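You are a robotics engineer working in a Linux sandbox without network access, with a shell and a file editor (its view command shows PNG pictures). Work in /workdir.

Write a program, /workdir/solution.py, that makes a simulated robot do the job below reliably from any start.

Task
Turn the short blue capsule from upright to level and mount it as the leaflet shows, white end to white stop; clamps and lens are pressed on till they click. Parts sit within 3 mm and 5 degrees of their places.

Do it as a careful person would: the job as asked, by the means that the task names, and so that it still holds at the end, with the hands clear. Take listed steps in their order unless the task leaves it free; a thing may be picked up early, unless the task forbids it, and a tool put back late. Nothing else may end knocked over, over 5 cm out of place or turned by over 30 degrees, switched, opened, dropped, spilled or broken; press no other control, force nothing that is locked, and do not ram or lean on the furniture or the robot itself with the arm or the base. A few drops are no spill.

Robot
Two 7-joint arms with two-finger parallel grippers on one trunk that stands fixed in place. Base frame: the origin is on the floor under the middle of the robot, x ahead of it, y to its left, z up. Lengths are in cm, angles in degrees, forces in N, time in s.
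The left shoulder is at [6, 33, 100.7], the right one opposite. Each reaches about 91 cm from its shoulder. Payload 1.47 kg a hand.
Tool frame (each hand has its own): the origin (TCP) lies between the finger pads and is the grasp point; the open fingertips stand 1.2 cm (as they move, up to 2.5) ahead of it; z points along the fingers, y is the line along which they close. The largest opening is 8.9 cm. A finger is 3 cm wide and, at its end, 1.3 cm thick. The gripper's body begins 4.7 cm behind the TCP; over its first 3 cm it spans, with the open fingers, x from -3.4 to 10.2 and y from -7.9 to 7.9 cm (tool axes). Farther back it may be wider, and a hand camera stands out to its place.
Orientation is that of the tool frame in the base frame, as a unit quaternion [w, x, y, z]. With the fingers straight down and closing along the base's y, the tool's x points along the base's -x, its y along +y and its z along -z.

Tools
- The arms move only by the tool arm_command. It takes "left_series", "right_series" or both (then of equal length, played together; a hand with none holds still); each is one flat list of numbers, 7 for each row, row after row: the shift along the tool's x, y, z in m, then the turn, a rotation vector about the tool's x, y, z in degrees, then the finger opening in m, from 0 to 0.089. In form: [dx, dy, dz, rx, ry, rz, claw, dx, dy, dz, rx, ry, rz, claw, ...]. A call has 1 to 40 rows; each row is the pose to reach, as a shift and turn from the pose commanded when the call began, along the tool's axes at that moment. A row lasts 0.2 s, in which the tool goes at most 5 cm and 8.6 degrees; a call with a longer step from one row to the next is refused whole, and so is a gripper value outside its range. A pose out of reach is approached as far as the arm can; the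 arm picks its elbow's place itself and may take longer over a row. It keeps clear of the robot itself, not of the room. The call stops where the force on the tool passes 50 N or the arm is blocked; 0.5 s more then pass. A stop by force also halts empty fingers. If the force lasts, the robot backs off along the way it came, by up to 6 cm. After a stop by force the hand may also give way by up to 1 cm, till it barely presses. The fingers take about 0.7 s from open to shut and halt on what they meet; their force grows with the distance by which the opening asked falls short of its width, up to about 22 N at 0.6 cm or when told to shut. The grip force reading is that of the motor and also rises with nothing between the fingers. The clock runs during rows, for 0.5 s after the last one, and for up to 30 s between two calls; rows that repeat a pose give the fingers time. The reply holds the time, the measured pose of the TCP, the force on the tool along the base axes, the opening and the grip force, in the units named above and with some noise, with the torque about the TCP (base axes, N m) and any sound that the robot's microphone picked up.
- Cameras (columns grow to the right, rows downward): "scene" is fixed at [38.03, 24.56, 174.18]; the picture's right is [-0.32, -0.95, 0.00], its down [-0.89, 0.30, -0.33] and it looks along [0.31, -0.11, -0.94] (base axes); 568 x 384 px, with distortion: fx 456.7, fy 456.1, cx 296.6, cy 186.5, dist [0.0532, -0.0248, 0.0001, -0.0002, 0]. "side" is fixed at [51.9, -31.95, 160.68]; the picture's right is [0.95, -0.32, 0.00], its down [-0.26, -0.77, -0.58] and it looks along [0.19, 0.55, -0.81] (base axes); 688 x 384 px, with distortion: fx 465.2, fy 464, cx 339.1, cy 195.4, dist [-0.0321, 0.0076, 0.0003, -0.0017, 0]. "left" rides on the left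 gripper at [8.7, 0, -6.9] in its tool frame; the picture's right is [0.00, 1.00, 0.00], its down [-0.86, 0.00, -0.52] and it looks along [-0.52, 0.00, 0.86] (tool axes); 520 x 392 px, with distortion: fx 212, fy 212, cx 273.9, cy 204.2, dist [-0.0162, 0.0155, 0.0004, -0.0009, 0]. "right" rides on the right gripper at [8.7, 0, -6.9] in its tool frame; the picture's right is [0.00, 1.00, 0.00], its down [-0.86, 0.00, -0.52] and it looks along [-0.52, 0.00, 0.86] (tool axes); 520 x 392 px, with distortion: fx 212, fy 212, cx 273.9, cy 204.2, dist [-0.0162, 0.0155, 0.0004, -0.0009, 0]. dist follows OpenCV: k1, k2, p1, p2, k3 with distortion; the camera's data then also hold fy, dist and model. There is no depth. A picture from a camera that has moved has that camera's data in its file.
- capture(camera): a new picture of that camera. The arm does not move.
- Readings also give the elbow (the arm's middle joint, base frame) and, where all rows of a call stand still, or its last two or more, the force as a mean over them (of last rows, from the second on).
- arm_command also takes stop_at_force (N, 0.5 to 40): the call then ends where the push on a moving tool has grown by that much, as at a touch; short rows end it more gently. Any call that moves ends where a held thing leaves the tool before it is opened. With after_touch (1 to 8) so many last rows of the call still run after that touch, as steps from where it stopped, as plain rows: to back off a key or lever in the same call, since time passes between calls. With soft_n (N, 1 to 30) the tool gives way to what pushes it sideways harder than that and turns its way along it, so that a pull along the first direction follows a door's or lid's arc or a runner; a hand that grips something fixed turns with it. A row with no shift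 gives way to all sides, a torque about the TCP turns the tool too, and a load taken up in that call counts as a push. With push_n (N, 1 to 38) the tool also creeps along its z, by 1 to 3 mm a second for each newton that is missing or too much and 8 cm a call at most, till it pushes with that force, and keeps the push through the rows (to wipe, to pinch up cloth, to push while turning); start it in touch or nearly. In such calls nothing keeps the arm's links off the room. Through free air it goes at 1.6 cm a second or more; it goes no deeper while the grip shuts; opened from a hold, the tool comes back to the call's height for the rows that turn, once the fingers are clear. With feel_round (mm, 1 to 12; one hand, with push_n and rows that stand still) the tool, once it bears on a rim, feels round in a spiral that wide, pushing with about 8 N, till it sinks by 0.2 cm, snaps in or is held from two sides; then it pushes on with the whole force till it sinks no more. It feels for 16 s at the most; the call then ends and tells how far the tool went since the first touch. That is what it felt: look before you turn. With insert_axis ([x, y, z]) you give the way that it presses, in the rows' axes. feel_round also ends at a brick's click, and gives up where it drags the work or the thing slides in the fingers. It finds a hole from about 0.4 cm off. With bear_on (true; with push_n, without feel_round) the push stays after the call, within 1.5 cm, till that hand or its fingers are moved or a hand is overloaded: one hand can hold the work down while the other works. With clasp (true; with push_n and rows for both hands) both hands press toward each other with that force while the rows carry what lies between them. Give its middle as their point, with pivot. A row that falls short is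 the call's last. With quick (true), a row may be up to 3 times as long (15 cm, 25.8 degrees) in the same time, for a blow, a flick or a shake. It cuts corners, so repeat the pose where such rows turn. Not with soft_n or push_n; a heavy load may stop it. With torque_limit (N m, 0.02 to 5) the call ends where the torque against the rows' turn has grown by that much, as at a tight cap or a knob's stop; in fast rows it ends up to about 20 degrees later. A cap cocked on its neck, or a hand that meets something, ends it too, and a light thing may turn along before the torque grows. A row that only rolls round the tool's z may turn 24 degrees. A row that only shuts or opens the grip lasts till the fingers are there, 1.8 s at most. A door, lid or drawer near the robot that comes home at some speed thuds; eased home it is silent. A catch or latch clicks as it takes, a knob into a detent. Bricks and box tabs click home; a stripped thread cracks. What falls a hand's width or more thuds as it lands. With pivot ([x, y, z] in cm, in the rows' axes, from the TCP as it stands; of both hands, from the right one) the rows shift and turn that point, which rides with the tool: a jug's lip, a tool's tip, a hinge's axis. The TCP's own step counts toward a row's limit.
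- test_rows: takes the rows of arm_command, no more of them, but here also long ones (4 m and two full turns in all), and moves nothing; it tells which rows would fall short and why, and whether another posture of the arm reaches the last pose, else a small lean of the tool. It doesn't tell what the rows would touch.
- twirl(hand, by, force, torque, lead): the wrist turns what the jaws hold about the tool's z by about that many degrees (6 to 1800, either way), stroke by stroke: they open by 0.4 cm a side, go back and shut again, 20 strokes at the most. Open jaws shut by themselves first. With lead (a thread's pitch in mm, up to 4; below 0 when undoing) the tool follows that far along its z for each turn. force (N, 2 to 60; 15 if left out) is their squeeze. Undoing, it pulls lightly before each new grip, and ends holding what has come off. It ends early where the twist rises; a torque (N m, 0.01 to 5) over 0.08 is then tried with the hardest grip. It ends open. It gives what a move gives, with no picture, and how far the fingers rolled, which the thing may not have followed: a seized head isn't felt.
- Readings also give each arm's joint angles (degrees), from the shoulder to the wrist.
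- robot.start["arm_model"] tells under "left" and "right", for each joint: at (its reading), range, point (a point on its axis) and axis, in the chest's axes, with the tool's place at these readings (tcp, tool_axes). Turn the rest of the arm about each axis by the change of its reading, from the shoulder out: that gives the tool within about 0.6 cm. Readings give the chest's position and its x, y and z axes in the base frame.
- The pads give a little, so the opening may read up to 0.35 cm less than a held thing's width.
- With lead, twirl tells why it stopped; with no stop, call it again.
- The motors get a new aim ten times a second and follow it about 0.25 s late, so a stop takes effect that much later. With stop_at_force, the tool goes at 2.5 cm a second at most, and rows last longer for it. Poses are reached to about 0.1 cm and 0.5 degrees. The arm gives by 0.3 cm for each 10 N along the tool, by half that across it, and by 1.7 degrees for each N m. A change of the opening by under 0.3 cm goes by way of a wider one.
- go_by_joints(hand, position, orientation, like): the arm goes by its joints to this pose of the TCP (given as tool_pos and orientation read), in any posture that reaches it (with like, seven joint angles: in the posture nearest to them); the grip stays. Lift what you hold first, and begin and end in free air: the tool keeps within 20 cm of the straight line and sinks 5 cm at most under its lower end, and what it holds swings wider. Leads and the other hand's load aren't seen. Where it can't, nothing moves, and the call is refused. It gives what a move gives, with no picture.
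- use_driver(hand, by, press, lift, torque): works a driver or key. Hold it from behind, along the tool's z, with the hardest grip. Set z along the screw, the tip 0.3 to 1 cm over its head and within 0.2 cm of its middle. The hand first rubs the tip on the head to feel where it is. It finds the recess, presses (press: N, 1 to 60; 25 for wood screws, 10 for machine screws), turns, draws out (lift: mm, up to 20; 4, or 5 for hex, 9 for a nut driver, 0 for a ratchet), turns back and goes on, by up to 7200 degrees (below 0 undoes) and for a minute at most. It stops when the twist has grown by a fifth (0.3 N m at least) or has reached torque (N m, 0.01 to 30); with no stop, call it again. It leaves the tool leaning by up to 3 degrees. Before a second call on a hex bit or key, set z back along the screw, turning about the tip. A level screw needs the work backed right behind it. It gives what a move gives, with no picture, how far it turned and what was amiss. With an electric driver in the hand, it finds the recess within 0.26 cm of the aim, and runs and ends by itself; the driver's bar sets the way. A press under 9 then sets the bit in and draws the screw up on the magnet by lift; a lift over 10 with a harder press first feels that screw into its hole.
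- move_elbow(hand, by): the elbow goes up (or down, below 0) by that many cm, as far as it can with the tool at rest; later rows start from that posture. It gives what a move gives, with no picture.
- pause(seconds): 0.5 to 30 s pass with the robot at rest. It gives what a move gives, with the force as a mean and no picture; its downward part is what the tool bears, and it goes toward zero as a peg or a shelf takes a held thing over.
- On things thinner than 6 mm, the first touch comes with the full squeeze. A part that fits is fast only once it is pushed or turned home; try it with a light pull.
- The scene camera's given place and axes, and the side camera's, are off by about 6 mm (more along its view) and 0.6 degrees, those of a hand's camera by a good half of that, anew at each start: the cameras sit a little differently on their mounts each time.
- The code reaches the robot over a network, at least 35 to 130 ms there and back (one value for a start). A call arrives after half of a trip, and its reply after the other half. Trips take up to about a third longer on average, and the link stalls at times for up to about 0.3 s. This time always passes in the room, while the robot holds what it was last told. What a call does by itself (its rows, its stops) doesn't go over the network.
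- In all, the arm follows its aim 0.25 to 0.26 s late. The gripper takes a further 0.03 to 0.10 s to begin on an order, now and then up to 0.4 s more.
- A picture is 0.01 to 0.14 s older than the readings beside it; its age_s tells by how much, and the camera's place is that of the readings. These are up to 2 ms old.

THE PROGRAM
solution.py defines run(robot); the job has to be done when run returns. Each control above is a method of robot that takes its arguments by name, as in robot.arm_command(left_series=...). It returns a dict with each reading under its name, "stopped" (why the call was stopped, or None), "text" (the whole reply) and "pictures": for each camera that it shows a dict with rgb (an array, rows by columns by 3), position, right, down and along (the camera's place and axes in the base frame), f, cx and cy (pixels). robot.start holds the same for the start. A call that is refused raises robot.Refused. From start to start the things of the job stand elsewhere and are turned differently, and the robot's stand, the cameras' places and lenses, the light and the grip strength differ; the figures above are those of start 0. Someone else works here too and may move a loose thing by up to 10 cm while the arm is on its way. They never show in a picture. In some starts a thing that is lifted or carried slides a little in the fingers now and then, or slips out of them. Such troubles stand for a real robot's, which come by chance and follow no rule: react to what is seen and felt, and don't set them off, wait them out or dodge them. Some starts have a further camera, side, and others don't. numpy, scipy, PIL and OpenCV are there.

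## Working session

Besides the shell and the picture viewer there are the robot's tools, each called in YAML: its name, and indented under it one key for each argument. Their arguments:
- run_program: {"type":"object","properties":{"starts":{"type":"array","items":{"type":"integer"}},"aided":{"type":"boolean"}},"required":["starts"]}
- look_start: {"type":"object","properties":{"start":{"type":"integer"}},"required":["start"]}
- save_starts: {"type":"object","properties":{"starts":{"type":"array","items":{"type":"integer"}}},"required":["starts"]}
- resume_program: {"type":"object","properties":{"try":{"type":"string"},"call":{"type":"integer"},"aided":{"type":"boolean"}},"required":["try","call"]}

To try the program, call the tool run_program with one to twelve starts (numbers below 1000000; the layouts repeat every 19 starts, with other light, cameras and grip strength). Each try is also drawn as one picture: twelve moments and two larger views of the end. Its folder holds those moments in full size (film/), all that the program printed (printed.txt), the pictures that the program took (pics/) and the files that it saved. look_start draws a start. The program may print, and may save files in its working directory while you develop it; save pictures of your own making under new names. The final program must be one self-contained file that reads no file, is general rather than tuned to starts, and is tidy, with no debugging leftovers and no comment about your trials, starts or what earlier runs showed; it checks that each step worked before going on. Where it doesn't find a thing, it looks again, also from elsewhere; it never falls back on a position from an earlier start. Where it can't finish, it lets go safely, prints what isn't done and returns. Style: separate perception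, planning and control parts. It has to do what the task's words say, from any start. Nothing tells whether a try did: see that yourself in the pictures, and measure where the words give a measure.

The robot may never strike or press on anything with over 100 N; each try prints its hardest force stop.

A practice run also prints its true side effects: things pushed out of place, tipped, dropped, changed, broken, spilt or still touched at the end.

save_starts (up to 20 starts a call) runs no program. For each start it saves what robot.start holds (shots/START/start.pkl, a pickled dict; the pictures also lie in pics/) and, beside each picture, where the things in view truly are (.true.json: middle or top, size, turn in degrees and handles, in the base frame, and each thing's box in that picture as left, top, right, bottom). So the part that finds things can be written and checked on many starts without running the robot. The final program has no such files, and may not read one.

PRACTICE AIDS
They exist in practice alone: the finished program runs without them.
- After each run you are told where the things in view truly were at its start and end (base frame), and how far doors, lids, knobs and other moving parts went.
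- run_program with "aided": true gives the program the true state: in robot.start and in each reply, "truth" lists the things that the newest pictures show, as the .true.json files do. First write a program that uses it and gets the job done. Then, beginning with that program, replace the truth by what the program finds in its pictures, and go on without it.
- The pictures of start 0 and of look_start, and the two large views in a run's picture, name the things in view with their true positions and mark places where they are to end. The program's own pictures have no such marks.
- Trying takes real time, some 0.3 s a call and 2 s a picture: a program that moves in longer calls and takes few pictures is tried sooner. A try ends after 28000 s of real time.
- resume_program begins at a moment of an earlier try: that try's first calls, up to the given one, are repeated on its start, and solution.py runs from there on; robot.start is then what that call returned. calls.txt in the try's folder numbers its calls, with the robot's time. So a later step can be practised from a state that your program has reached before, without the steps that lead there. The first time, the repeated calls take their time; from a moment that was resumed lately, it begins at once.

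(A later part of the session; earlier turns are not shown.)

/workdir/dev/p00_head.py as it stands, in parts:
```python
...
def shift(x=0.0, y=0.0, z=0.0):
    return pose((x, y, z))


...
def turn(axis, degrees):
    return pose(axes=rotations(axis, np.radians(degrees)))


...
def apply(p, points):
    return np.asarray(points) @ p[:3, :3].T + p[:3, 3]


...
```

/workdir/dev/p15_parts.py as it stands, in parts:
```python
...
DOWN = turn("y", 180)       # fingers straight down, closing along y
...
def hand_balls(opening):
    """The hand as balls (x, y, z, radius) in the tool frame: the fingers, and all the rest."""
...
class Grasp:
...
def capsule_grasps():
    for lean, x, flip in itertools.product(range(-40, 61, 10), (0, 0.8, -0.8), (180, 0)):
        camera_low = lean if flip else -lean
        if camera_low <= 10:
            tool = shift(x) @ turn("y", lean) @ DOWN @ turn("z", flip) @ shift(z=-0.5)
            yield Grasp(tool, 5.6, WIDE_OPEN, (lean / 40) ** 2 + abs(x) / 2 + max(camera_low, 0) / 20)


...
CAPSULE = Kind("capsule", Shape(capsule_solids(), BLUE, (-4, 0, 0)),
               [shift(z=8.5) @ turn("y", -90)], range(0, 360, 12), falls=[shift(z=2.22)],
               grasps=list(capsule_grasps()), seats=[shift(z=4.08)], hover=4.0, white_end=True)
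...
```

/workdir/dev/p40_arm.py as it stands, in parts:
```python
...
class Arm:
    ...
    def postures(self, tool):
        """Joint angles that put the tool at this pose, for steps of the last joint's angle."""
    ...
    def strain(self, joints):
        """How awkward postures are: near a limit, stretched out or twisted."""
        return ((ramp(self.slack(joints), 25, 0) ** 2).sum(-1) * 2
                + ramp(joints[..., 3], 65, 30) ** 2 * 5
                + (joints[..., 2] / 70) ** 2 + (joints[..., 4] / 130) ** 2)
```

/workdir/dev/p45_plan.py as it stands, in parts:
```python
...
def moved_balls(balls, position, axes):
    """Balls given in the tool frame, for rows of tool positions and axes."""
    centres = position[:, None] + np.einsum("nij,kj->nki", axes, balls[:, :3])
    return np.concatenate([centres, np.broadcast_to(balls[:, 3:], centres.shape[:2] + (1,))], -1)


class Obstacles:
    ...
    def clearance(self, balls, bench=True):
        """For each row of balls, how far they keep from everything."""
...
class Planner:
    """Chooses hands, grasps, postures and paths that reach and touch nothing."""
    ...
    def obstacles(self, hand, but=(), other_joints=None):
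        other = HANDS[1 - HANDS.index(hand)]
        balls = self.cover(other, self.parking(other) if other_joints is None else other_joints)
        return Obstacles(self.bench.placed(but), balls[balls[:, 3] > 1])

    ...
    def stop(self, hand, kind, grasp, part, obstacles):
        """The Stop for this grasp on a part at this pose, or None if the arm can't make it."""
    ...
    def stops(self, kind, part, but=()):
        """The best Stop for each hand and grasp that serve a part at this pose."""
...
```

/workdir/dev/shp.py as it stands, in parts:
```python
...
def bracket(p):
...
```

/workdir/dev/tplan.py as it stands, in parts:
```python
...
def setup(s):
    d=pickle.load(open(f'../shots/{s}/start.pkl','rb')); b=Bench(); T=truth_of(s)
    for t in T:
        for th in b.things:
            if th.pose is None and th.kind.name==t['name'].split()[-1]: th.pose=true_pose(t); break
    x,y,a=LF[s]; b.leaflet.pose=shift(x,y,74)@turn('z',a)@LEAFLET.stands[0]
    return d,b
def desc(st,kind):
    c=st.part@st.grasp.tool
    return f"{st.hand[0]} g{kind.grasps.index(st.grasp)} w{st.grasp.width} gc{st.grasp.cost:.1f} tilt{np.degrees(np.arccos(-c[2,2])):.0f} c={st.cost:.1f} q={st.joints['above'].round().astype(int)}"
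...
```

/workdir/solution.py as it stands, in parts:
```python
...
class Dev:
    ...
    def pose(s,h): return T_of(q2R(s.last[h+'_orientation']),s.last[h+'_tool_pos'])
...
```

```bash
cd /workdir; cat dev/p45_plan.py dev/tplan.py dev/lib.py
```

```text
# ======================================================================
# Planning: grasps, routes and paths
# ======================================================================

BACK = 6.0          # the straight way in to a grasp and out of it
HEADROOM = 10.5     # over the bench, for whatever travels


def moved_balls(balls, position, axes):
    """Balls given in the tool frame, for rows of tool positions and axes."""
    centres = position[:, None] + np.einsum("nij,kj->nki", axes, balls[:, :3])
    return np.concatenate([centres, np.broadcast_to(balls[:, 3:], centres.shape[:2] + (1,))], -1)


class Obstacles:
    """The bench top, the robot's mast and other arm, and a box round each solid."""

    def __init__(self, placed, other_arm):
        boxes = [(p @ pose(solid.centre), solid.half_size) for shape, p in placed
                 for solid in shape.solids] + [(shift(-2, 0, 120), (9, 7, 50))]
        self.centres = np.array([frame[:3, 3] for frame, _ in boxes])
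        self.axes = np.array([frame[:3, :3] for frame, _ in boxes])
        self.halves = np.array([half for _, half in boxes])
        self.other_arm = other_arm

    def clearance(self, balls, bench=True):
        """For each row of balls, how far they keep from everything."""
        centres, radii = balls[..., :3], balls[..., 3]
        low, high = centres.min((0, 1)) - 12, centres.max((0, 1)) + 12
        size = np.linalg.norm(self.halves, axis=1, keepdims=True)
        least = centres[..., 2] - BENCH if bench else np.full(radii.shape, 99.0)
        for k in np.flatnonzero(((self.centres + size > low) & (self.centres - size < high)).all(1)):
            outside = np.maximum(np.abs((centres - self.centres[k]) @ self.axes[k]) - self.halves[k], 0)
            least = np.minimum(least, np.sqrt((outside ** 2).sum(-1)))
        for ball in self.other_arm:
            if ((ball[:3] + ball[3] > low) & (ball[:3] - ball[3] < high)).all():
                least = np.minimum(least, np.linalg.norm(centres - ball[:3], axis=-1) - ball[3] - 2)
        return (least - radii).min(1)


@dataclass
class Stop:
    """Where and how a hand takes or leaves a part."""
    hand: str
    grasp: Grasp
    part: np.ndarray        # the part's pose there
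    above: np.ndarray       # the tool over it, high enough to travel with the part
    clear: np.ndarray       # the empty tool, drawn back and high enough to travel
    joints: dict            # a posture for each of these two
    cost: float


@dataclass
class Route:
    thing: Thing
    take: Stop
    leave: Stop
    seat: np.ndarray = None     # None where the part is only set down, for a new grasp


class Planner:
    """Chooses hands, grasps, postures and paths that reach and touch nothing."""

    def __init__(self, start, bench):
        self.arms = {hand: Arm(hand, start) for hand in HANDS}
        self.bench = bench

    def parking(self, hand, wrist=0.0):
        return np.r_[np.array([-45, -15, 0, 115, 0, 80]) * self.arms[hand].signs[:6], wrist]

    def cover(self, hand, joints):
        """Balls that cover an arm and its hand."""
        arm, joints = self.arms[hand], np.array([joints], float)
        balls = np.concatenate(hand_balls(WIDE_OPEN))
        return np.r_[arm.balls(joints)[0], moved_balls(balls, *arm.frames(joints)[3:])[0]]

    def obstacles(self, hand, but=(), other_joints=None):
        other = HANDS[1 - HANDS.index(hand)]
        balls = self.cover(other, self.parking(other) if other_joints is None else other_joints)
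        return Obstacles(self.bench.placed(but), balls[balls[:, 3] > 1])

    def follow(self, hand, tools, obstacles):
        """The easiest run of like postures through tool poses: (cost, postures), or None."""
        arm, choices = self.arms[hand], []
        for tool in tools:
            choices.append(arm.postures(tool))
            if not len(choices[-1]):
                return None
        runs = choices[0][np.argsort(arm.strain(choices[0]))[:60:3]][:, None]
        for postures in choices[1:]:
            nearest = ((runs[:, -1:] - postures) ** 2).sum(-1).argmin(1)
            runs = np.concatenate([runs, postures[nearest][:, None]], 1)
        jump = np.abs(np.diff(runs, axis=1)).max((1, 2), initial=0)
        costs = arm.strain(runs).max(1) + ramp(jump, 22, 40) * 3
        body = hand_balls(WIDE_OPEN)[1][:-4]
        for k in [k for k in np.argsort(costs) if jump[k] < 40][:4]:
            links, own = arm.balls(runs[k]), moved_balls(body, *arm.frames(runs[k])[3:])
            apart = np.linalg.norm(links[:, :, None, :3] - own[:, None, :, :3], axis=-1)
            if (obstacles.clearance(links).min() > 1.5
                    and (apart - links[:, :, None, 3] - own[:, None, :, 3]).min() > 0):
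                return costs[k], runs[k]
        return None

    def stop(self, hand, kind, grasp, part, obstacles):
        """The Stop for this grasp on a part at this pose, or None if the arm can't make it."""
        contact = part @ grasp.tool
        fingers, body = hand_balls(grasp.opening)
        back = contact @ shift(z=-BACK)
        lowest = (apply(back, body[:, :3])[:, 2] - body[:, 3]).min()
        lowest = min(lowest, apply(back, fingers[:, :3])[:, 2].min())
        clear = shift(z=max(BENCH + HEADROOM - lowest, 0)) @ back
        rise = max(BENCH + HEADROOM - apply(part, kind.shape.corners)[:, 2].min(), kind.hover + 3)
        above = shift(z=rise) @ contact
        way = np.concatenate([np.linspace(a[:3, 3], b[:3, 3], 4) for a, b in
                              ((contact, back), (contact, above), (back, clear))])
        axes = np.broadcast_to(contact[:3, :3], (len(way), 3, 3))
        fingers = np.r_[fingers, hand_balls(grasp.width)[0]]
        room = obstacles.clearance(moved_balls(body, way, axes)).min()
        if room < 0.3:
            return None
        tight = obstacles.clearance(moved_balls(fingers, way, axes)).min()
        found = self.follow(hand, (contact, above, clear), obstacles) if tight > 0.05 else None
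        if found is None:
            return None
        cost = found[0] + 2 * ramp(room, 2, 0.3) + ramp(tight, 0.6, 0.05)
        return Stop(hand, grasp, part, above, clear, dict(above=found[1][1], clear=found[1][2]), cost)

    def best_stop(self, hand, kind, grasp, parts, obstacles):
        stops = [self.stop(hand, kind, grasp, part @ s, obstacles)
                 for part in parts for s in kind.symmetries]
        return min(filter(None, stops), key=lambda stop: stop.cost, default=None)

    def stops(self, kind, part, but=()):
        """The best Stop for each hand and grasp that serve a part at this pose."""
        found = {}
        for hand in HANDS:
            obstacles = self.obstacles(hand, but)
            for grasp in kind.grasps:
                found[hand, grasp] = self.best_stop(hand, kind, grasp, [part], obstacles)
        return {key: stop for key, stop in found.items() if stop}

    def route(self, kind, shunned):
        """The best way to bring a loose part of this kind to a seat, or at least nearer to one.

        Shunned counts how often each (hand, grasp) has failed.
        """
        def price(stop):
            return stop.cost + (stop.grasp.cost + 2 * shunned.get((stop.hand, stop.grasp), 0)) / 2

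        takes = [(thing, stop) for thing in self.bench.loose(kind) if thing.pose is not None
                 for stop in self.stops(kind, thing.pose, [thing]).values()]
        leaves = [(seat, stop) for seat in self.bench.free_seats(kind)
                  for stop in self.stops(kind, self.bench.bracket.pose @ seat).values()]
        if not takes or not leaves:
            raise Trouble(f"no grasp reaches the {kind.name if leaves else 'bracket'}")
        options = [(price(take) + price(leave), Route(thing, take, leave, seat))
                   for thing, take in takes for seat, leave in leaves
                   if take.hand == leave.hand and take.grasp is leave.grasp]
        direct = min((cost for cost, _ in options), default=np.inf)
        thing = min(takes, key=lambda take: price(take[1]))[0]
        takes = sorted((stop for t, stop in takes if t is thing), key=price)[:4]
        leaves = sorted((stop for _, stop in leaves), key=price)[:4]
        floor = price(takes[0]) + price(leaves[0]) + 4
        obstacles = {hand: self.obstacles(hand, [thing]) for hand in HANDS}

        def link(stops, spot):
            pairs = [(stop, self.best_stop(stop.hand, kind, stop.grasp, [spot], obstacles[stop.hand]))
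                     for stop in stops]
            return min(((price(a) + b.cost, a, b) for a, b in pairs if b),
                       key=lambda pair: pair[0], default=None)

        for spot in self.resting_places(thing) if direct > floor + 1 else ():
            first = link(takes, spot)
            second = first and link(leaves, spot)
            if second:
                options.append((first[0] + second[0] + 4, Route(thing, first[1], first[2])))
                if options[-1][0] < floor + 2.5:
                    break
        if not options:
            raise Trouble(f"no way leads from the {kind.name} to its seat")
        return min(options, key=lambda option: option[0])[1]

    def resting_places(self, thing):
        """Poses on free parts of the bench to set a part down at, the handiest first."""
        kind = thing.kind
        size = np.ptp(kind.shape.corners, axis=0).max() / 2
        spots = grid(np.arange(55.0 + size / 2, 72, 3), np.arange(-33, 34, 3), [BENCH + 3])
        others = Obstacles(self.bench.placed([thing]), ())
        balls = np.c_[spots, np.zeros(len(spots))][:, None]
        room = others.clearance(balls, bench=False) - size
        order = np.argsort((spots[:, 0] - 55) / 4 + np.abs(spots[:, 1]) / 6 + 4 * ramp(room, 8, 2))
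        chosen = []
        for k in order[room[order] > 2]:
            if len(chosen) < 6 and all(np.linalg.norm(spots[k] - spot) > 7 for spot in chosen):
                chosen.append(spots[k])
        rest = shift(z=2.22) if kind is CAPSULE else np.eye(4)
        yaws = range(0, 360 // len(kind.symmetries), 30)
        return [shift(x, y, BENCH) @ turn("z", yaw) @ rest for x, y, _ in chosen for yaw in yaws]

    def lookout(self, target, distance, swing=0.0):
        """A (hand, tool pose, posture) from which a hand's camera has a good view of target."""
        options = []
        for hand in HANDS:
            obstacles = self.obstacles(hand)
            x, y, _ = target - self.arms[hand].shoulder
            for aside, lean, roll in itertools.product((0, 25, -25), (25, 10), (0, 180)):
                # The target is to show above the fingers, 17 degrees off the tool's z.
                heading = np.degrees(np.arctan2(y, x)) + aside + swing
                tool = (pose(target) @ turn("z", heading) @ turn("y", -lean - 17) @ DOWN
                        @ turn("z", roll) @ shift(z=-distance) @ turn("y", 17) @ pose(-CAMERA[:3, 3]))
                balls = moved_balls(np.concatenate(hand_balls(WIDE_OPEN)), tool[None, :3, 3],
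                                    tool[None, :3, :3])
                found = obstacles.clearance(balls)[0] > 5 and self.follow(hand, [tool], obstacles)
                if found:
                    cost = found[0] + abs(aside) / 30 + (25 - lean) / 20 + abs(y) / 30
                    options.append((cost, hand, tool, found[1][0]))
        if not options:
            raise Trouble("no hand can get a view of the bench there")
        return min(options, key=lambda option: option[0])[1:]

    def path(self, hand, start, goal, load, other_joints, barred=()):
        """Postures to pass on the way from start to goal; load is balls round a held part."""
        arm = self.arms[hand]
        obstacles = self.obstacles(hand, other_joints=other_joints)
        fingers, body = hand_balls(WIDE_OPEN)
        balls = np.r_[fingers[::3], body, load]

        def clearances(joints):
            tool = moved_balls(balls, *arm.frames(joints)[3:])
            return obstacles.clearance(np.concatenate([tool, arm.balls(joints)], 1))

        def passable(a, b):
            room = clearances(np.linspace(a, b, int(np.abs(b - a).max() / 4) + 3))
            part = np.linspace(0, 1, len(room))
            needed = np.minimum(room[0] - 0.5 + 6 * part, room[-1] - 0.5 + 6 * (1 - part))
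            return (room > np.minimum(needed, 4.0)).all()

        nodes = [np.array(start, float), np.array(goal, float)]
        for joints, rise in itertools.product(nodes[:2], (8, 18)):
            tool = arm.tool(joints)
            inward = unit((arm.shoulder - tool[:3, 3]) * (1, 1, 0)) * rise * 0.6
            postures = arm.postures(pose(inward + (0, 0, rise)) @ tool)
            nodes += list(postures[np.argsort(((postures - joints) ** 2).sum(1))[:1]])
        for joints in nodes[:2]:
            nodes.append(np.r_[joints[0] + joints[2], -20, 0, 100, 0, 80, joints[6]])
        nodes = nodes[:2] + [n for n in nodes[2:] if arm.slack(n).min() > 2 and clearances(n[None]) > 4]
        queue, reached = [(0.0, [0])], set()
        while queue:
            length, way = heapq.heappop(queue)
            if way[-1] in reached or tuple(way[:2]) in barred:
                continue
            if len(way) > 1 and not passable(nodes[way[-2]], nodes[way[-1]]):
                continue
            if way[-1] == 1:
                return [nodes[k] for k in way[1:]], tuple(way[:2])
            reached.add(way[-1])
            for k in set(range(len(nodes))) - reached:
                step = 30 + np.linalg.norm(nodes[k] - nodes[way[-1]])
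                heapq.heappush(queue, (length + step, way + [k]))
        raise Trouble(f"the {hand} arm has no free path")


exec(open('lib.py').read())
LF={0:(92,8,-85),1:(94,-14,-80),2:(76.5,13,-92),3:(87,-1.5,-81),4:(86,1,-86),5:(81,3,-98),6:(91,4,-90),7:(83,7.5,-83),8:(96,-16.5,-78),9:(90,-16.5,-98),10:(86,-7.5,-80),11:(89.5,-7,-75),12:(90,4,-99),13:(77.6,-7.3,-99),14:(93.5,2,-99),15:(87,-10,-97),16:(86.5,-12,-90),17:(88,6,-97),18:(84.5,-7,-88)}
def setup(s):
    d=pickle.load(open(f'../shots/{s}/start.pkl','rb')); b=Bench(); T=truth_of(s)
    for t in T:
        for th in b.things:
            if th.pose is None and th.kind.name==t['name'].split()[-1]: th.pose=true_pose(t); break
    x,y,a=LF[s]; b.leaflet.pose=shift(x,y,74)@turn('z',a)@LEAFLET.stands[0]
    return d,b
def desc(st,kind):
    c=st.part@st.grasp.tool
    return f"{st.hand[0]} g{kind.grasps.index(st.grasp)} w{st.grasp.width} gc{st.grasp.cost:.1f} tilt{np.degrees(np.arccos(-c[2,2])):.0f} c={st.cost:.1f} q={st.joints['above'].round().astype(int)}"
def play(d,b,tag):
    P=Planner(d,b); q={h:P.parking(h) for h in HANDS}
    for th in(b.bracket,b.parts[0]):
        h,tool,j=P.lookout(apply(th.pose,th.kind.shape.corners.mean(0)),26); print(tag,' look',h,tool[:3,3],j.round())
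    for kind in(CAPSULE,CLAMP,CLAMP,LENS):
        for it in range(3):
            t0=time.time()
            try:
                r=P.route(kind,{}); t1=time.time(); h=r.take.hand; o=q[HANDS[1-HANDS.index(h)]]
                p1,_=P.path(h,q[h],r.take.joints['clear'],np.zeros((0,4)),o); keep=r.thing.pose; r.thing.pose=None
                load=np.c_[apply(inverse(r.take.grasp.tool),kind.shape.skin[::8]),np.full(len(kind.shape.skin[::8]),0.3)]
                p2,_=P.path(h,r.take.joints['above'],r.leave.joints['above'],load,o)
            except Trouble as e: print(tag,'  FAIL',kind.name,e); return False
            print(tag,' ',kind.name,desc(r.take,kind),'->',desc(r.leave,kind),'SEAT' if r.seat is not None else f'DOWN {to_twist(r.leave.part)[[0,1,5]]}',len(p1),len(p2),f'{t1-t0:.1f}s {time.time()-t1:.1f}s')
            if r.seat is not None: b.set_seat(r.thing,r.seat); break
            r.thing.pose=r.leave.part
    return True
if __name__=='__main__':
  for s in range(int(sys.argv[1]),int(sys.argv[2])):
    d,b=setup(s); play(d,b,s)
import glob,pickle,json,sys,time
for f in sorted(glob.glob('/workdir/dev/p[0-9][0-9]_*.py')): exec(compile(open(f).read(),f,'exec'))
sys.path.insert(0,'/workdir/dev'); from mont import mont
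np.set_printoptions(precision=2,suppress=True,linewidth=170)
def truth_of(s):
    th={}
    for f in glob.glob(f'/workdir/shots/{s}/pics/*.true.json'):
        for t in json.load(open(f))['things']: th[(t['name'],tuple(t['centre']))]=t
    return list(th.values())
def true_pose(t):
    c=t['centre']; n=t['name']
    if 'blue' in n:
        if t['tilt']>45: return shift(c[0],c[1],74)@turn('z',t['yaw'])@shift(-0.4)@turn('z',180)@CAPSULE.stands[0]
        return shift(*c)@turn('z',t['yaw'])@shift(z=-0.4)
    h={'bracket':2.6,'clamp':3.55,'lens':1.1,'leaflet':13.3}[n.split()[-1]]
    X=shift(c[0],c[1],c[2]-h)@turn('z',t['yaw'])
    return X@shift(0,-9.65)@LEAFLET.stands[0] if n=='leaflet' else X
def overlay(v,items,sc=1,gam=0.7):
    im=(255*np.clip(v.rgb[...,::-1]/230,0,1)**gam).astype('uint8')
    im=cv2.resize(im,None,fx=sc,fy=sc,interpolation=cv2.INTER_CUBIC)
    for sh,p in items:
        if p is None: continue
        i,o=sh.edges_from(apply(inverse(p),v.eye)); u=v.pixels(apply(p,sh.points[i])); u=u[v.inside(u)]
        for a in (u+0.5)*sc-0.5: cv2.circle(im,(int(a[0]*16),int(a[1]*16)),6,(0,0,255),-1,cv2.LINE_AA,4)
    return im
def calibrate(v,w,starts=True):
    tool=v.pose@inverse(CAMERA); w=round(w,1); res=[]
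    for o in (grid((-.5,0,.5),(-.4,0,.4),[0]) if starts else [np.zeros(3)]):
        res.append(fit_edges(v,finger_shape(w),v.pose@pose(o)@inverse(CAMERA),v.pose,[.4]*3+[.3]*3,10,[(palm_shape(w),tool)],outline_only=True))
    p,sup=max(res,key=lambda r:r[1])
    return inverse(v.pose)@tool@inverse(p)@v.pose,sup
```

View /workdir/start0/pics/000_scene.png

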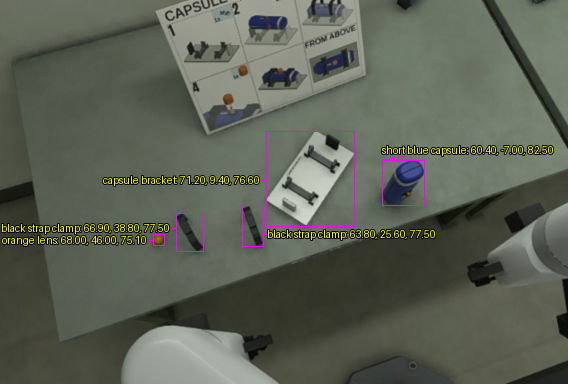

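View /workdir/start0/pics/000_side.png

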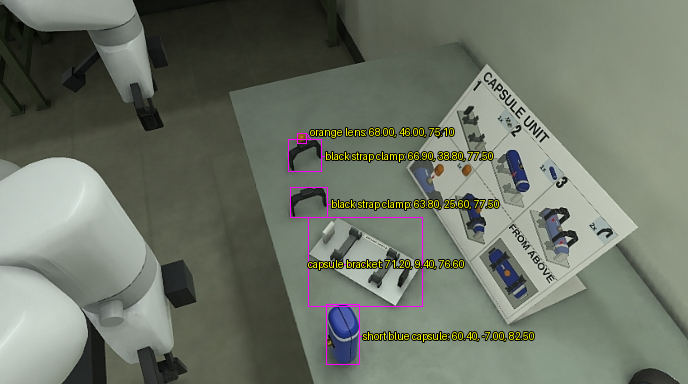

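```bash
cd /workdir/dev; export OMP_NUM_THREADS=1 OPENBLAS_NUM_THREADS=1; cat ../solution.py | tail -60; ls ../runs; python - <<'E'
exec(open('tplan.py').read().split("if __name__")[0])
for s in range(19):
    d,b=setup(s)
    print(s,' '.join(f"{t.kind.name[:3]}({t.pose[0,3]:.0f},{t.pose[1,3]:.0f},{np.degrees(np.arctan2(*(t.pose[1::-1,2] if t.kind is CAPSULE else t.pose[1::-1,0]))):.0f})" for t in b.things))
E
```

```text
        q6=-np.arctan2(d6[:,0],d6[:,2])+s6*np.arccos(c)
        v=np.einsum('nij,nj->ni',Ry(q6),d6)
        q5=np.arctan2(d4[:,1],d4[:,0])-np.arctan2(v[:,1],v[:,0])
        R3=R6@Ry(-q6)@Rz(-q5)@Ry(-q4)
        for s2 in(1,-1):
            q2=s2*np.arccos(np.clip(R3[:,2,2],-1,1))
            q1=np.arctan2(s2*R3[:,1,2],s2*R3[:,0,2]); q3=np.arctan2(s2*R3[:,2,1],-s2*R3[:,2,0])
            out.append(np.stack([q1,q2,q3,q4,q5,q6,q7],1))
    q=np.degrees(np.concatenate(out))*SG[h]; q=(q+170)%360-170; q[q>181]-=360
    q=np.where(q>LIM[:,1],q-360,q)
    return q[((q>=LIM[:,0])&(q<=LIM[:,1])).all(1)]
def best(h,T,near=None):
    q=ik(h,T)
    if not len(q): return None
    E,W,P,R,_,_=fk(h,q)
    m=np.minimum(q-LIM[:,0],LIM[:,1]-q)
    cost=-E[:,2]*0.5-W[:,2]*.3+(np.maximum(0,15-m)**2).sum(1)*0.1+np.maximum(0,45-q[:,3])*0.5
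    if near is not None: cost+=np.abs(q-near).sum(1)*0.02
    return q[np.argmin(cost)]
def go(d,h,T,up=98):
    Tu=d.pose(h)
    if Tu[2,3]<up-1: Tu[2,3]=up; d.move(h,Tu)
    Tu=T.copy(); Tu[2,3]=max(T[2,3],up)
    q=best(h,Tu,np.array(d.last[h+'_joint angles']))
    if q is None or best(h,T) is None: print('no ik'); return False
    try: d.goj(h,Tu,q)
    except d.r.Refused as e: print('refused',e); return False
    d.move(h,T,hold=2); return True
def sh(x=0,y=0,z=0): return T_of(np.eye(3),[x,y,z])
def tn(a,d): return T_of(rot(a,d),[0,0,0])
TD=T_of(DOWN,[0,0,0])
def tr(d,name,near=None):
    t=thing(d.last,name)
    if near is not None: t=sorted(t,key=lambda t:np.linalg.norm(np.array(t['centre'])-near))
    return t[0]
def show(d):
    print('   truth',[(t['name'].split()[-1],t['centre'],t['yaw'],t['tilt']) for t in d.last['truth'] if t['name']!='leaflet'])
def fine(d,h,T,**kw):
    d.move(h,T,hold=1,**kw)
    for i in range(2):
        e=np.linalg.inv(d.pose(h))@T
        if np.linalg.norm(e[:3,3])<0.08: break
        d.move(h,T,hold=1)
def brief(d,h,r):
    print(h,r[h+'_tool_pos'],'F',r[h+'_wrist_force'],'M',r[h+'_wrist_torque'],'w',r[h+'_gripper_width'],r['stopped'] and r['stopped'][:70],[l for l in r['text'].split('\n') if not l.startswith(('left_','right_','chest','clock','right joints','left joints','stopped'))], [k for k in r if k not in d.r.start and 'joints allow' not in k])
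def step(d,h,v,**kw):
    T=d.pose(h); r=d.r.arm_command(**{h+'_series':d.rows(h,sh(*v)@T,hold=3)},**kw); d.last=r; brief(d,h,r); return r
def run(robot):
    d=Dev(robot); h='left'; d.claw[h]=0.0; print(robot.start.get('heard'),robot.start[h+'_tool_pos'])
    def rep(tag,r):
        d.last=r
        print(tag,r['clock'],r[h+'_tool_pos'],r[h+'_wrist_force'],r.get(h+'_mean force'),r.get('heard'),'clamp',tr(d,'clamp',[63,-9,77])['centre'],'br',tr(d,'bracket')['centre'],r['stopped'] and r['stopped'][:90],[l for l in r['text'].split('\n') if not l.startswith(('left_','right_','chest','clock','right joints','left joints','stopped'))])
    for F in(2,3,4,5,6,7,8,10,12,16,20,25,30):
        rep('push %d'%F,robot.arm_command(left_series=[0,0,0,0,0,0,0]*12,push_n=F,insert_axis=[0,0,1]))
        if d.last.get('heard'): break
    for i in range(6):
        rep('  pull',robot.arm_command(left_series=d.rows(h,sh(0,0,0.2)@d.pose(h),v=0.15,hold=3)))
    rep('  down',robot.arm_command(left_series=d.rows(h,sh(0,0,-2)@d.pose(h),v=0.2),stop_at_force=8))
    rep('push',robot.arm_command(left_series=[0,0,0,0,0,0,0]*12,push_n=20,insert_axis=[0,0,1],soft_n=3))
    rep('  pull',robot.arm_command(left_series=d.rows(h,sh(0,0,3)@d.pose(h),v=0.1),stop_at_force=23))
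002_start0
003_start0
004_start13
005_start7
006_start13
007_start13
008_start13
009_start13
010_start13
011_start13
012_start13
013_start13
014_start13
0 lea(92,8,-85) bra(71,9,128) cap(61,-7,-173) cla(67,39,-77) cla(64,26,-88) len(68,46,-35)
1 lea(94,-14,-80) bra(69,-12,156) cap(72,-39,174) cla(65,20,-126) cla(65,6,-111) len(75,18,23)
2 lea(76,13,-92) bra(63,2,81) cap(62,-14,-166) cla(63,36,-85) cla(56,30,-95) len(61,22,-4)
3 lea(87,-2,-81) bra(72,-10,31) cap(55,-28,178) cla(68,31,-112) cla(62,15,-49) len(72,4,-178)
4 lea(86,1,-86) bra(68,-8,-101) cap(63,-39,-168) cla(64,18,-117) cla(67,6,-97) len(67,25,38)
5 lea(81,3,-98) bra(61,-2,-99) cap(71,-23,-159) cla(74,28,-71) cla(66,16,-62) len(74,-7,7)
6 lea(91,4,-90) bra(69,-3,71) cap(76,-23,-170) cla(58,28,-122) cla(74,19,-78) len(69,34,104)
7 lea(83,8,-83) bra(68,2,-85) cap(63,-23,-162) cla(59,32,-105) cla(66,17,-87) len(55,-8,-177)
8 lea(96,-16,-78) bra(74,-14,170) cap(74,-34,159) cla(72,27,-61) cla(80,3,-69) len(75,13,-70)
9 lea(90,-16,-98) bra(73,-12,27) cap(63,-27,-159) cla(69,26,-81) cla(61,17,-55) len(68,3,84)
10 lea(86,-8,-80) bra(68,-8,45) cap(62,-24,178) cla(73,27,-125) cla(62,25,-69) len(70,11,-91)
11 lea(90,-7,-75) bra(69,14,-17) cap(74,-24,142) cla(65,32,-103) cla(62,27,-71) len(79,-1,-2)
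12 lea(90,4,-99) bra(73,-16,-49) cap(56,-24,157) cla(62,23,-71) cla(56,-2,-52) len(63,1,-49)
13 lea(78,-7,-99) bra(63,-9,-107) cap(66,-33,158) cla(74,20,-129) cla(59,13,-72) len(81,19,-56)
14 lea(94,2,-99) bra(67,-0,-19) cap(57,-21,180) cla(73,26,-123) cla(72,17,-112) len(82,25,-123)
15 lea(87,-10,-97) bra(68,0,-178) cap(60,-23,-169) cla(73,21,-115) cla(57,11,-92) len(61,-13,133)
16 lea(86,-12,-90) bra(63,-5,-143) cap(55,-25,-170) cla(75,18,-69) cla(61,11,-82) len(70,-19,-3)
17 lea(88,6,-97) bra(71,-3,-64) cap(55,-12,-153) cla(61,20,-69) cla(73,25,-70) len(56,5,107)
18 lea(84,-7,-88) bra(69,0,43) cap(61,-29,-146) cla(61,28,-86) cla(74,18,-50) len(68,20,1)
```

```bash
cd /workdir/dev; export OMP_NUM_THREADS=1 OPENBLAS_NUM_THREADS=1; cat > t.py <<'E'
exec(open('tplan.py').read().split("if __name__")[0])
for s in map(int,sys.argv[1:]):
    d,b=setup(s); P=Planner(d,b); th=b.parts[0]
    print('=====',s)
    tk=P.stops(CAPSULE,th.pose,[th]); lv=P.stops(CAPSULE,b.bracket.pose@CAPSULE.seats[0])
    names=[(l,x,f) for l,x,f in itertools.product(range(-40, 61, 10), (0, 0.8, -0.8), (180, 0)) if (l if f else -l)<=10]
    for (h,g),st in tk.items():
        n=names[CAPSULE.grasps.index(g)]
        if n[1]==0: print('take',n,desc(st,CAPSULE))
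    for (h,g),st in lv.items():
        n=names[CAPSULE.grasps.index(g)]
        if n[1]==0: print('leave',n,desc(st,CAPSULE))
E
python t.py 0 3 6; cat armmodel.txt | head -40
```

```text
===== 0
take (30, 0, 0) r g30 w5.6 gc0.6 tilt60 c=0.5 q=[ 22  24  23 127  56 -45 144]
take (0, 0, 180) l g15 w5.6 gc0.0 tilt90 c=1.2 q=[  54   36   -1  106 -114   72  146]
take (10, 0, 180) l g21 w5.6 gc0.6 tilt80 c=0.7 q=[  59   32   -9  106 -105   58  140]
take (40, 0, 0) l g33 w5.6 gc1.0 tilt50 c=0.4 q=[ 54  27 -12 101 -63  36 -80]
take (50, 0, 0) l g36 w5.6 gc1.6 tilt40 c=0.2 q=[ 51  27 -11  97 -44  37 -98]
take (60, 0, 0) l g39 w5.6 gc2.2 tilt30 c=0.1 q=[  49   29   -9   92  -27   42 -114]
leave (0, 0, 180) l g15 w5.6 gc0.0 tilt0 c=0.6 q=[ 20  54   0  52   0  74 148]
leave (0, 0, 0) l g16 w5.6 gc0.0 tilt0 c=0.6 q=[ 20  54   0  52   0  74 -32]
leave (10, 0, 180) l g21 w5.6 gc0.6 tilt10 c=0.0 q=[ 17  43   2  72   5  56 144]
leave (10, 0, 0) l g22 w5.6 gc0.1 tilt10 c=0.0 q=[ 17  43   2  72   5  56 -36]
leave (20, 0, 0) l g27 w5.6 gc0.2 tilt20 c=0.0 q=[ 14  38   4  85  13  41 -44]
leave (30, 0, 0) l g30 w5.6 gc0.6 tilt30 c=0.1 q=[  9  35  10  95  25  29 -56]
leave (40, 0, 0) l g33 w5.6 gc1.0 tilt40 c=0.8 q=[  5  34  14 100  47  21 -78]
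===== 3
take (30, 0, 0) r g30 w5.6 gc0.6 tilt60 c=2.9 q=[-58  48  88 151  46 -70 122]
take (40, 0, 0) r g33 w5.6 gc1.0 tilt50 c=2.9 q=[-61  43  95 144  65 -59 110]
take (50, 0, 0) r g36 w5.6 gc1.6 tilt40 c=3.8 q=[-48 -13  62 149  33  -2 166]
take (60, 0, 0) r g39 w5.6 gc2.2 tilt30 c=0.3 q=[  34   -8  -28  142  -26   16 -150]
take (10, 0, 180) l g21 w5.6 gc0.6 tilt80 c=0.8 q=[  54   54   17   72 -108   69  122]
take (30, 0, 0) l g30 w5.6 gc0.6 tilt60 c=0.5 q=[ 62  50  -2  68 -70  51 -78]
take (50, 0, 0) l g36 w5.6 gc1.6 tilt40 c=0.5 q=[  64   53  -11   55  -31   53 -108]
take (60, 0, 0) l g39 w5.6 gc2.2 tilt30 c=3.2 q=[  63   62  -18   38   -9   64 -122]
leave (-30, 0, 180) r g3 w5.6 gc0.6 tilt30 c=0.0 q=[ 21  33  -3  99  22  20 -30]
leave (-20, 0, 180) r g6 w5.6 gc0.2 tilt20 c=0.0 q=[ 16  36   3  89   4  35 -16]
leave (-10, 0, 180) r g9 w5.6 gc0.1 tilt10 c=0.0 q=[ 19  43  -1  74   3  54 -14]
leave (-10, 0, 0) r g10 w5.6 gc0.6 tilt10 c=0.3 q=[ 35  45 -24  73  23  56 156]
leave (0, 0, 180) r g15 w5.6 gc0.0 tilt0 c=0.8 q=[ 20  54  -1  51   1  75 -12]
leave (0, 0, 0) r g16 w5.6 gc0.0 tilt0 c=1.3 q=[ 31  57 -26  51  22  77 160]
===== 6
take (30, 0, 0) r g30 w5.6 gc0.6 tilt60 c=0.4 q=[-13  35  30 113  23 -27 146]
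take (40, 0, 0) r g33 w5.6 gc1.0 tilt50 c=0.1 q=[   1   29    2  108  -38   -8 -148]
take (50, 0, 0) r g36 w5.6 gc1.6 tilt40 c=0.2 q=[ 29  30 -21 101  38  13 150]
take (60, 0, 0) r g39 w5.6 gc2.2 tilt30 c=0.5 q=[ 31  33 -27  93  29  30 160]
leave (-40, 0, 180) r g0 w5.6 gc1.0 tilt40 c=0.7 q=[  9  37  12  92  45  35 -88]
leave (-30, 0, 180) r g3 w5.6 gc0.6 tilt30 c=0.1 q=[ 14  38   8  87  29  40 -72]
leave (-20, 0, 180) r g6 w5.6 gc0.2 tilt20 c=0.0 q=[ 15  41   8  79  13  48 -58]
leave (-10, 0, 180) r g9 w5.6 gc0.1 tilt10 c=0.0 q=[ 20  46   5  67   4  60 -50]
leave (-10, 0, 0) r g10 w5.6 gc0.6 tilt10 c=0.0 q=[ 20  46   5  67   4  60 130]
leave (0, 0, 180) r g15 w5.6 gc0.0 tilt0 c=1.1 q=[ 25  56   0  49   0  76 -46]
leave (0, 0, 0) r g16 w5.6 gc0.0 tilt0 c=1.1 q=[ 25  56   0  49   0  76 134]
leave (30, 0, 0) l g30 w5.6 gc0.6 tilt30 c=4.0 q=[ 15  68  17  34  15  78 -90]
leave (40, 0, 0) l g33 w5.6 gc1.0 tilt40 c=4.5 q=[ 10  69  24  37  18  77 -94]
{'left': {'at': [-56.64, -38.2, 38.46, 129.62, 22.82, 82.63, 152.22], 'range': [[-175.0, 175.0], [-116.0, 118.0], [-175.0, 175.0], [-3.0, 181.0], [-175.0, 175.0], [-95.0, 178.0], [-175.0, 175.0]], 'point': [[6.0, 33.0, 0.0], [6.0, 33.0, 0.0], [-3.96, 17.87, 23.03], [0.54, 18.77, 25.57], [32.81, 32.35, 28.26], [32.81, 32.35, 28.26], [39.54, 35.89, 18.56]], 'axis': [[0.0, 0.0, -1.0], [-0.8352, 0.5499, 0.0], [0.34, 0.5165, -0.7859], [-0.3852, 0.8389, 0.3846], [-0.8777, -0.4618, 0.1282], [-0.4656, 0.885, -0.0001], [-0.0002, 0.0, 1.0]], 'slides': [False, False, False, False, False, False, False], 'tcp': [39.54, 35.89, 3.58], 'tool_axes': [[-1.0, 0.0004, -0.0002], [0.0004, 1.0, 0.0], [0.0002, 0.0, -1.0]]}, 'right': {'at': [40.36, -13.1, -2.04, 112.8, -0.47, 80.3, -141.52], 'range': [[-175.0, 175.0], [-116.0, 118.0], [-175.0, 175.0], [-3.0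, 181.0], [-175.0, 175.0], [-95.0, 178.0], [-175.0, 175.0]], 'point': [[6.0, -33.0, 0.0], [6.0, -33.0, 0.0], [0.94, -37.3, 28.54], [4.95, -34.13, 29.73], [32.45, -12.38, 31.59], [32.45, -12.38, 31.59], [38.4, -7.65, 21.89]], 'axis': [[0.0, 0.0, 1.0], [-0.6476, 0.762, 0.0], [-0.1727, -0.1468, 0.974], [-0.6208, 0.7839, 0.0081], [0.7719, 0.613, -0.1685], [-0.6219, 0.7831, 0.0], [0.0, 0.0, -1.0]], 'slides': [False, False, False, False, False, False, False], 'tcp': [38.4, -7.65, 6.91], 'tool_axes': [[-1.0, 0.0004, 0.0], [0.0004, 1.0, 0.0], [0.0, 0.0, -1.0]]}}
```

```bash
cd /workdir/dev; export OMP_NUM_THREADS=1 OPENBLAS_NUM_THREADS=1; python - <<'E'
import re
s=open('p15_parts.py').read()
s=s.replace('''            tool = shift(x) @ turn("y", lean) @ DOWN @ turn("z", flip) @ shift(z=-0.5)
            yield Grasp(tool, 5.6, WIDE_OPEN, (lean / 40) ** 2 + abs(x) / 2 + max(camera_low, 0) / 20)''','''            depth = 0.5 + min(abs(lean), 30) / 55
            tool = shift(x) @ turn("y", lean) @ DOWN @ turn("z", flip) @ shift(z=-depth)
            cost = (lean / 40) ** 2 + abs(x) / 2 + max(camera_low, 0) / 20
            yield Grasp(tool, 5.6, WIDE_OPEN, cost)''')
open('p15_parts.py','w').write(s)
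E
cat > t.py <<'E'
exec(open('tplan.py').read().split("if __name__")[0])
for s in map(int,sys.argv[1:]):
    d,b=setup(s); P=Planner(d,b); th=b.parts[0]
    print('=====',s)
    for h in HANDS:
      ob=P.obstacles(h,[th]); arm=P.arms[h]
      names=[(l,x,f) for l,x,f in itertools.product(range(-40, 61, 10), (0, 0.8, -0.8), (180, 0)) if (l if f else -l)<=10]
      for n,g in zip(names,CAPSULE.grasps):
        if n[1] or n[0]<0: continue
        part=th.pose; kind=CAPSULE
        contact = part @ g.tool
        fingers, body = hand_balls(g.opening)
        back = contact @ shift(z=-BACK)
        lowest = (apply(back, body[:, :3])[:, 2] - body[:, 3]).min()
        clear = shift(z=max(BENCH + HEADROOM - lowest, 0)) @ back
        above=shift(z=10.5)@contact
        room=ob.clearance(moved_balls(body,contact[None,:3,3],contact[None,:3,:3]))[0]
        ps=[arm.postures(t) for t in (contact,above,clear)]
        st=P.stop(h,kind,g,part,ob)
        print(h,n,'room %.1f'%room,[len(p) for p in ps],[p[np.argmin(arm.strain(p))].round().astype(int).tolist() for p in ps[:2] if len(p)], st and round(st.cost,1))
E
python t.py 0 3
```

```text
===== 0
right (0, 0, 180) room 1.7 [211, 285, 269] [[67, 71, -31, 118, 44, -73, 24], [58, 47, -22, 127, 36, -74, 8]] None
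right (0, 0, 0) room -3.5 [217, 290, 299] [[71, 73, -35, 119, 45, -70, -152], [80, 58, -46, 130, 38, -63, -152]] None
right (10, 0, 180) room 3.6 [283, 344, 312] [[51, 56, -13, 123, 35, -72, 8], [40, 36, 0, 130, 35, -68, -8]] None
right (10, 0, 0) room -1.9 [289, 347, 347] [[72, 64, -36, 126, 37, -62, -152], [15, 41, 29, 128, 33, -76, 156]] None
right (20, 0, 0) room 0.0 [359, 419, 398] [[74, 55, -39, 131, 28, -51, -152], [18, 31, 26, 130, 42, -61, 154]] None
right (30, 0, 0) room 2.2 [421, 453, 430] [[15, 43, 29, 126, 42, -59, 152], [40, 21, 2, 129, 54, -39, 152]] 0.3
right (40, 0, 0) room 4.3 [453, 412, 452] [[32, 33, 10, 125, 53, -37, 152], [15, 11, 10, 122, -96, 14, -74]] None
right (50, 0, 0) room 3.4 [384, 233, 321] [[67, 31, -40, 129, 1, -10, -150], [29, 10, -5, 123, -53, 13, -114]] None
right (60, 0, 0) room 2.2 [215, 162, 195] [[37, 24, -13, 121, -32, 9, -130], [28, 11, -1, 119, -24, 23, -140]] None
left (0, 0, 180) room 1.7 [154, 226, 198] [[59, 82, -4, 62, 72, -74, -32], [58, 65, -1, 76, 70, -74, -36]] 1.2
left (0, 0, 0) room -3.5 [154, 226, 213] [[59, 82, -4, 62, 72, -74, 148], [58, 65, -1, 76, 70, -74, 144]] None
left (10, 0, 180) room 3.6 [218, 244, 223] [[55, 74, 4, 71, 72, -70, -36], [53, 58, 8, 79, 74, -70, -44]] None
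left (10, 0, 0) room -1.9 [218, 244, 232] [[55, 74, 4, 71, 72, -70, 144], [53, 58, 8, 79, 74, -70, 136]] None
left (20, 0, 0) room 0.0 [248, 236, 227] [[50, 67, 14, 74, 75, -67, 136], [54, 54, 7, 77, 86, -62, 126]] None
left (30, 0, 0) room 2.2 [241, 218, 211] [[42, 65, 25, 72, 79, -65, 124], [64, 28, -21, 104, -77, 37, -64]] None
left (40, 0, 0) room 4.3 [213, 191, 203] [[52, 37, -10, 100, -76, 33, -64], [54, 26, -12, 101, -64, 37, -80]] 0.4
left (50, 0, 0) room 6.6 [189, 97, 179] [[54, 37, -15, 99, -52, 28, -86], [52, 27, -10, 98, -44, 37, -98]] 0.2
left (60, 0, 0) room 8.8 [89, 84, 92] [[49, 37, -10, 95, -32, 31, -106], [44, 28, -3, 91, -30, 44, -112]] 0.1
===== 3
right (0, 0, 180) room 1.7 [193, 238, 236] [[79, 95, -50, 145, 43, -73, 72], [82, 81, -67, 156, 23, -74, 72]] None
right (0, 0, 0) room -3.5 [204, 256, 244] [[79, 95, -50, 145, 43, -73, -108], [82, 81, -67, 156, 23, -74, -108]] None
right (10, 0, 180) room 3.6 [243, 248, 236] [[76, 84, -54, 151, 25, -74, 70], [34, 28, -20, 157, 17, -80, 10]] None
right (10, 0, 0) room -1.9 [256, 254, 269] [[76, 84, -54, 151, 25, -74, -110], [61, 38, -48, 158, 14, -76, -152]] None
right (20, 0, 0) room 0.0 [247, 379, 362] [[49, 49, -34, 153, 14, -76, -150], [-36, 26, 57, 157, 26, -71, 156]] None
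right (30, 0, 0) room 2.2 [381, 415, 394] [[53, 38, -41, 156, 5, -60, -152], [-52, 12, 73, 157, 35, -49, 156]] None
right (40, 0, 0) room 4.3 [421, 430, 413] [[57, 27, -48, 156, -3, -43, -154], [23, -3, -2, 153, 46, -25, 152]] 2.7
right (50, 0, 0) room 6.6 [431, 291, 430] [[-7, 14, 26, 149, 41, -28, 154], [-9, -9, 10, 148, -45, 1, -132]] 3.4
right (60, 0, 0) room 8.8 [296, 209, 251] [[10, 9, -11, 142, -58, -1, -120], [20, -9, -14, 143, -21, 16, -154]] 0.3
left (0, 0, 180) room 1.7 [67, 97, 93] [[88, 79, -44, 63, -70, 49, 136], [77, 58, -19, 71, -94, 60, 132]] None
left (0, 0, 0) room -3.5 [67, 97, 104] [[88, 79, -44, 63, -70, 49, -44], [77, 58, -19, 71, -94, 60, -48]] None
left (10, 0, 180) room 3.6 [84, 99, 101] [[83, 70, -35, 66, -72, 45, 130], [85, 58, -36, 72, -72, 45, 122]] 0.8
left (10, 0, 0) room -1.9 [84, 99, 108] [[83, 70, -35, 66, -72, 45, -50], [85, 58, -36, 72, -72, 45, -58]] None
left (20, 0, 0) room 0.0 [91, 100, 107] [[75, 63, -21, 68, -74, 45, -58], [77, 52, -23, 71, -69, 45, -68]] None
left (30, 0, 0) room 2.2 [92, 94, 99] [[71, 60, -17, 67, -64, 42, -70], [70, 49, -15, 69, -61, 46, -80]] None
left (40, 0, 0) room 4.3 [86, 81, 92] [[66, 59, -12, 65, -52, 41, -84], [67, 50, -12, 64, -46, 47, -94]] 0.2
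left (50, 0, 0) room 6.6 [75, 83, 85] [[67, 60, -17, 60, -29, 42, -102], [67, 53, -17, 56, -25, 52, -110]] None
left (60, 0, 0) room 8.8 [69, 55, 78] [[64, 64, -16, 50, -13, 51, -116], [64, 61, -18, 38, -9, 64, -122]] 3.0
```

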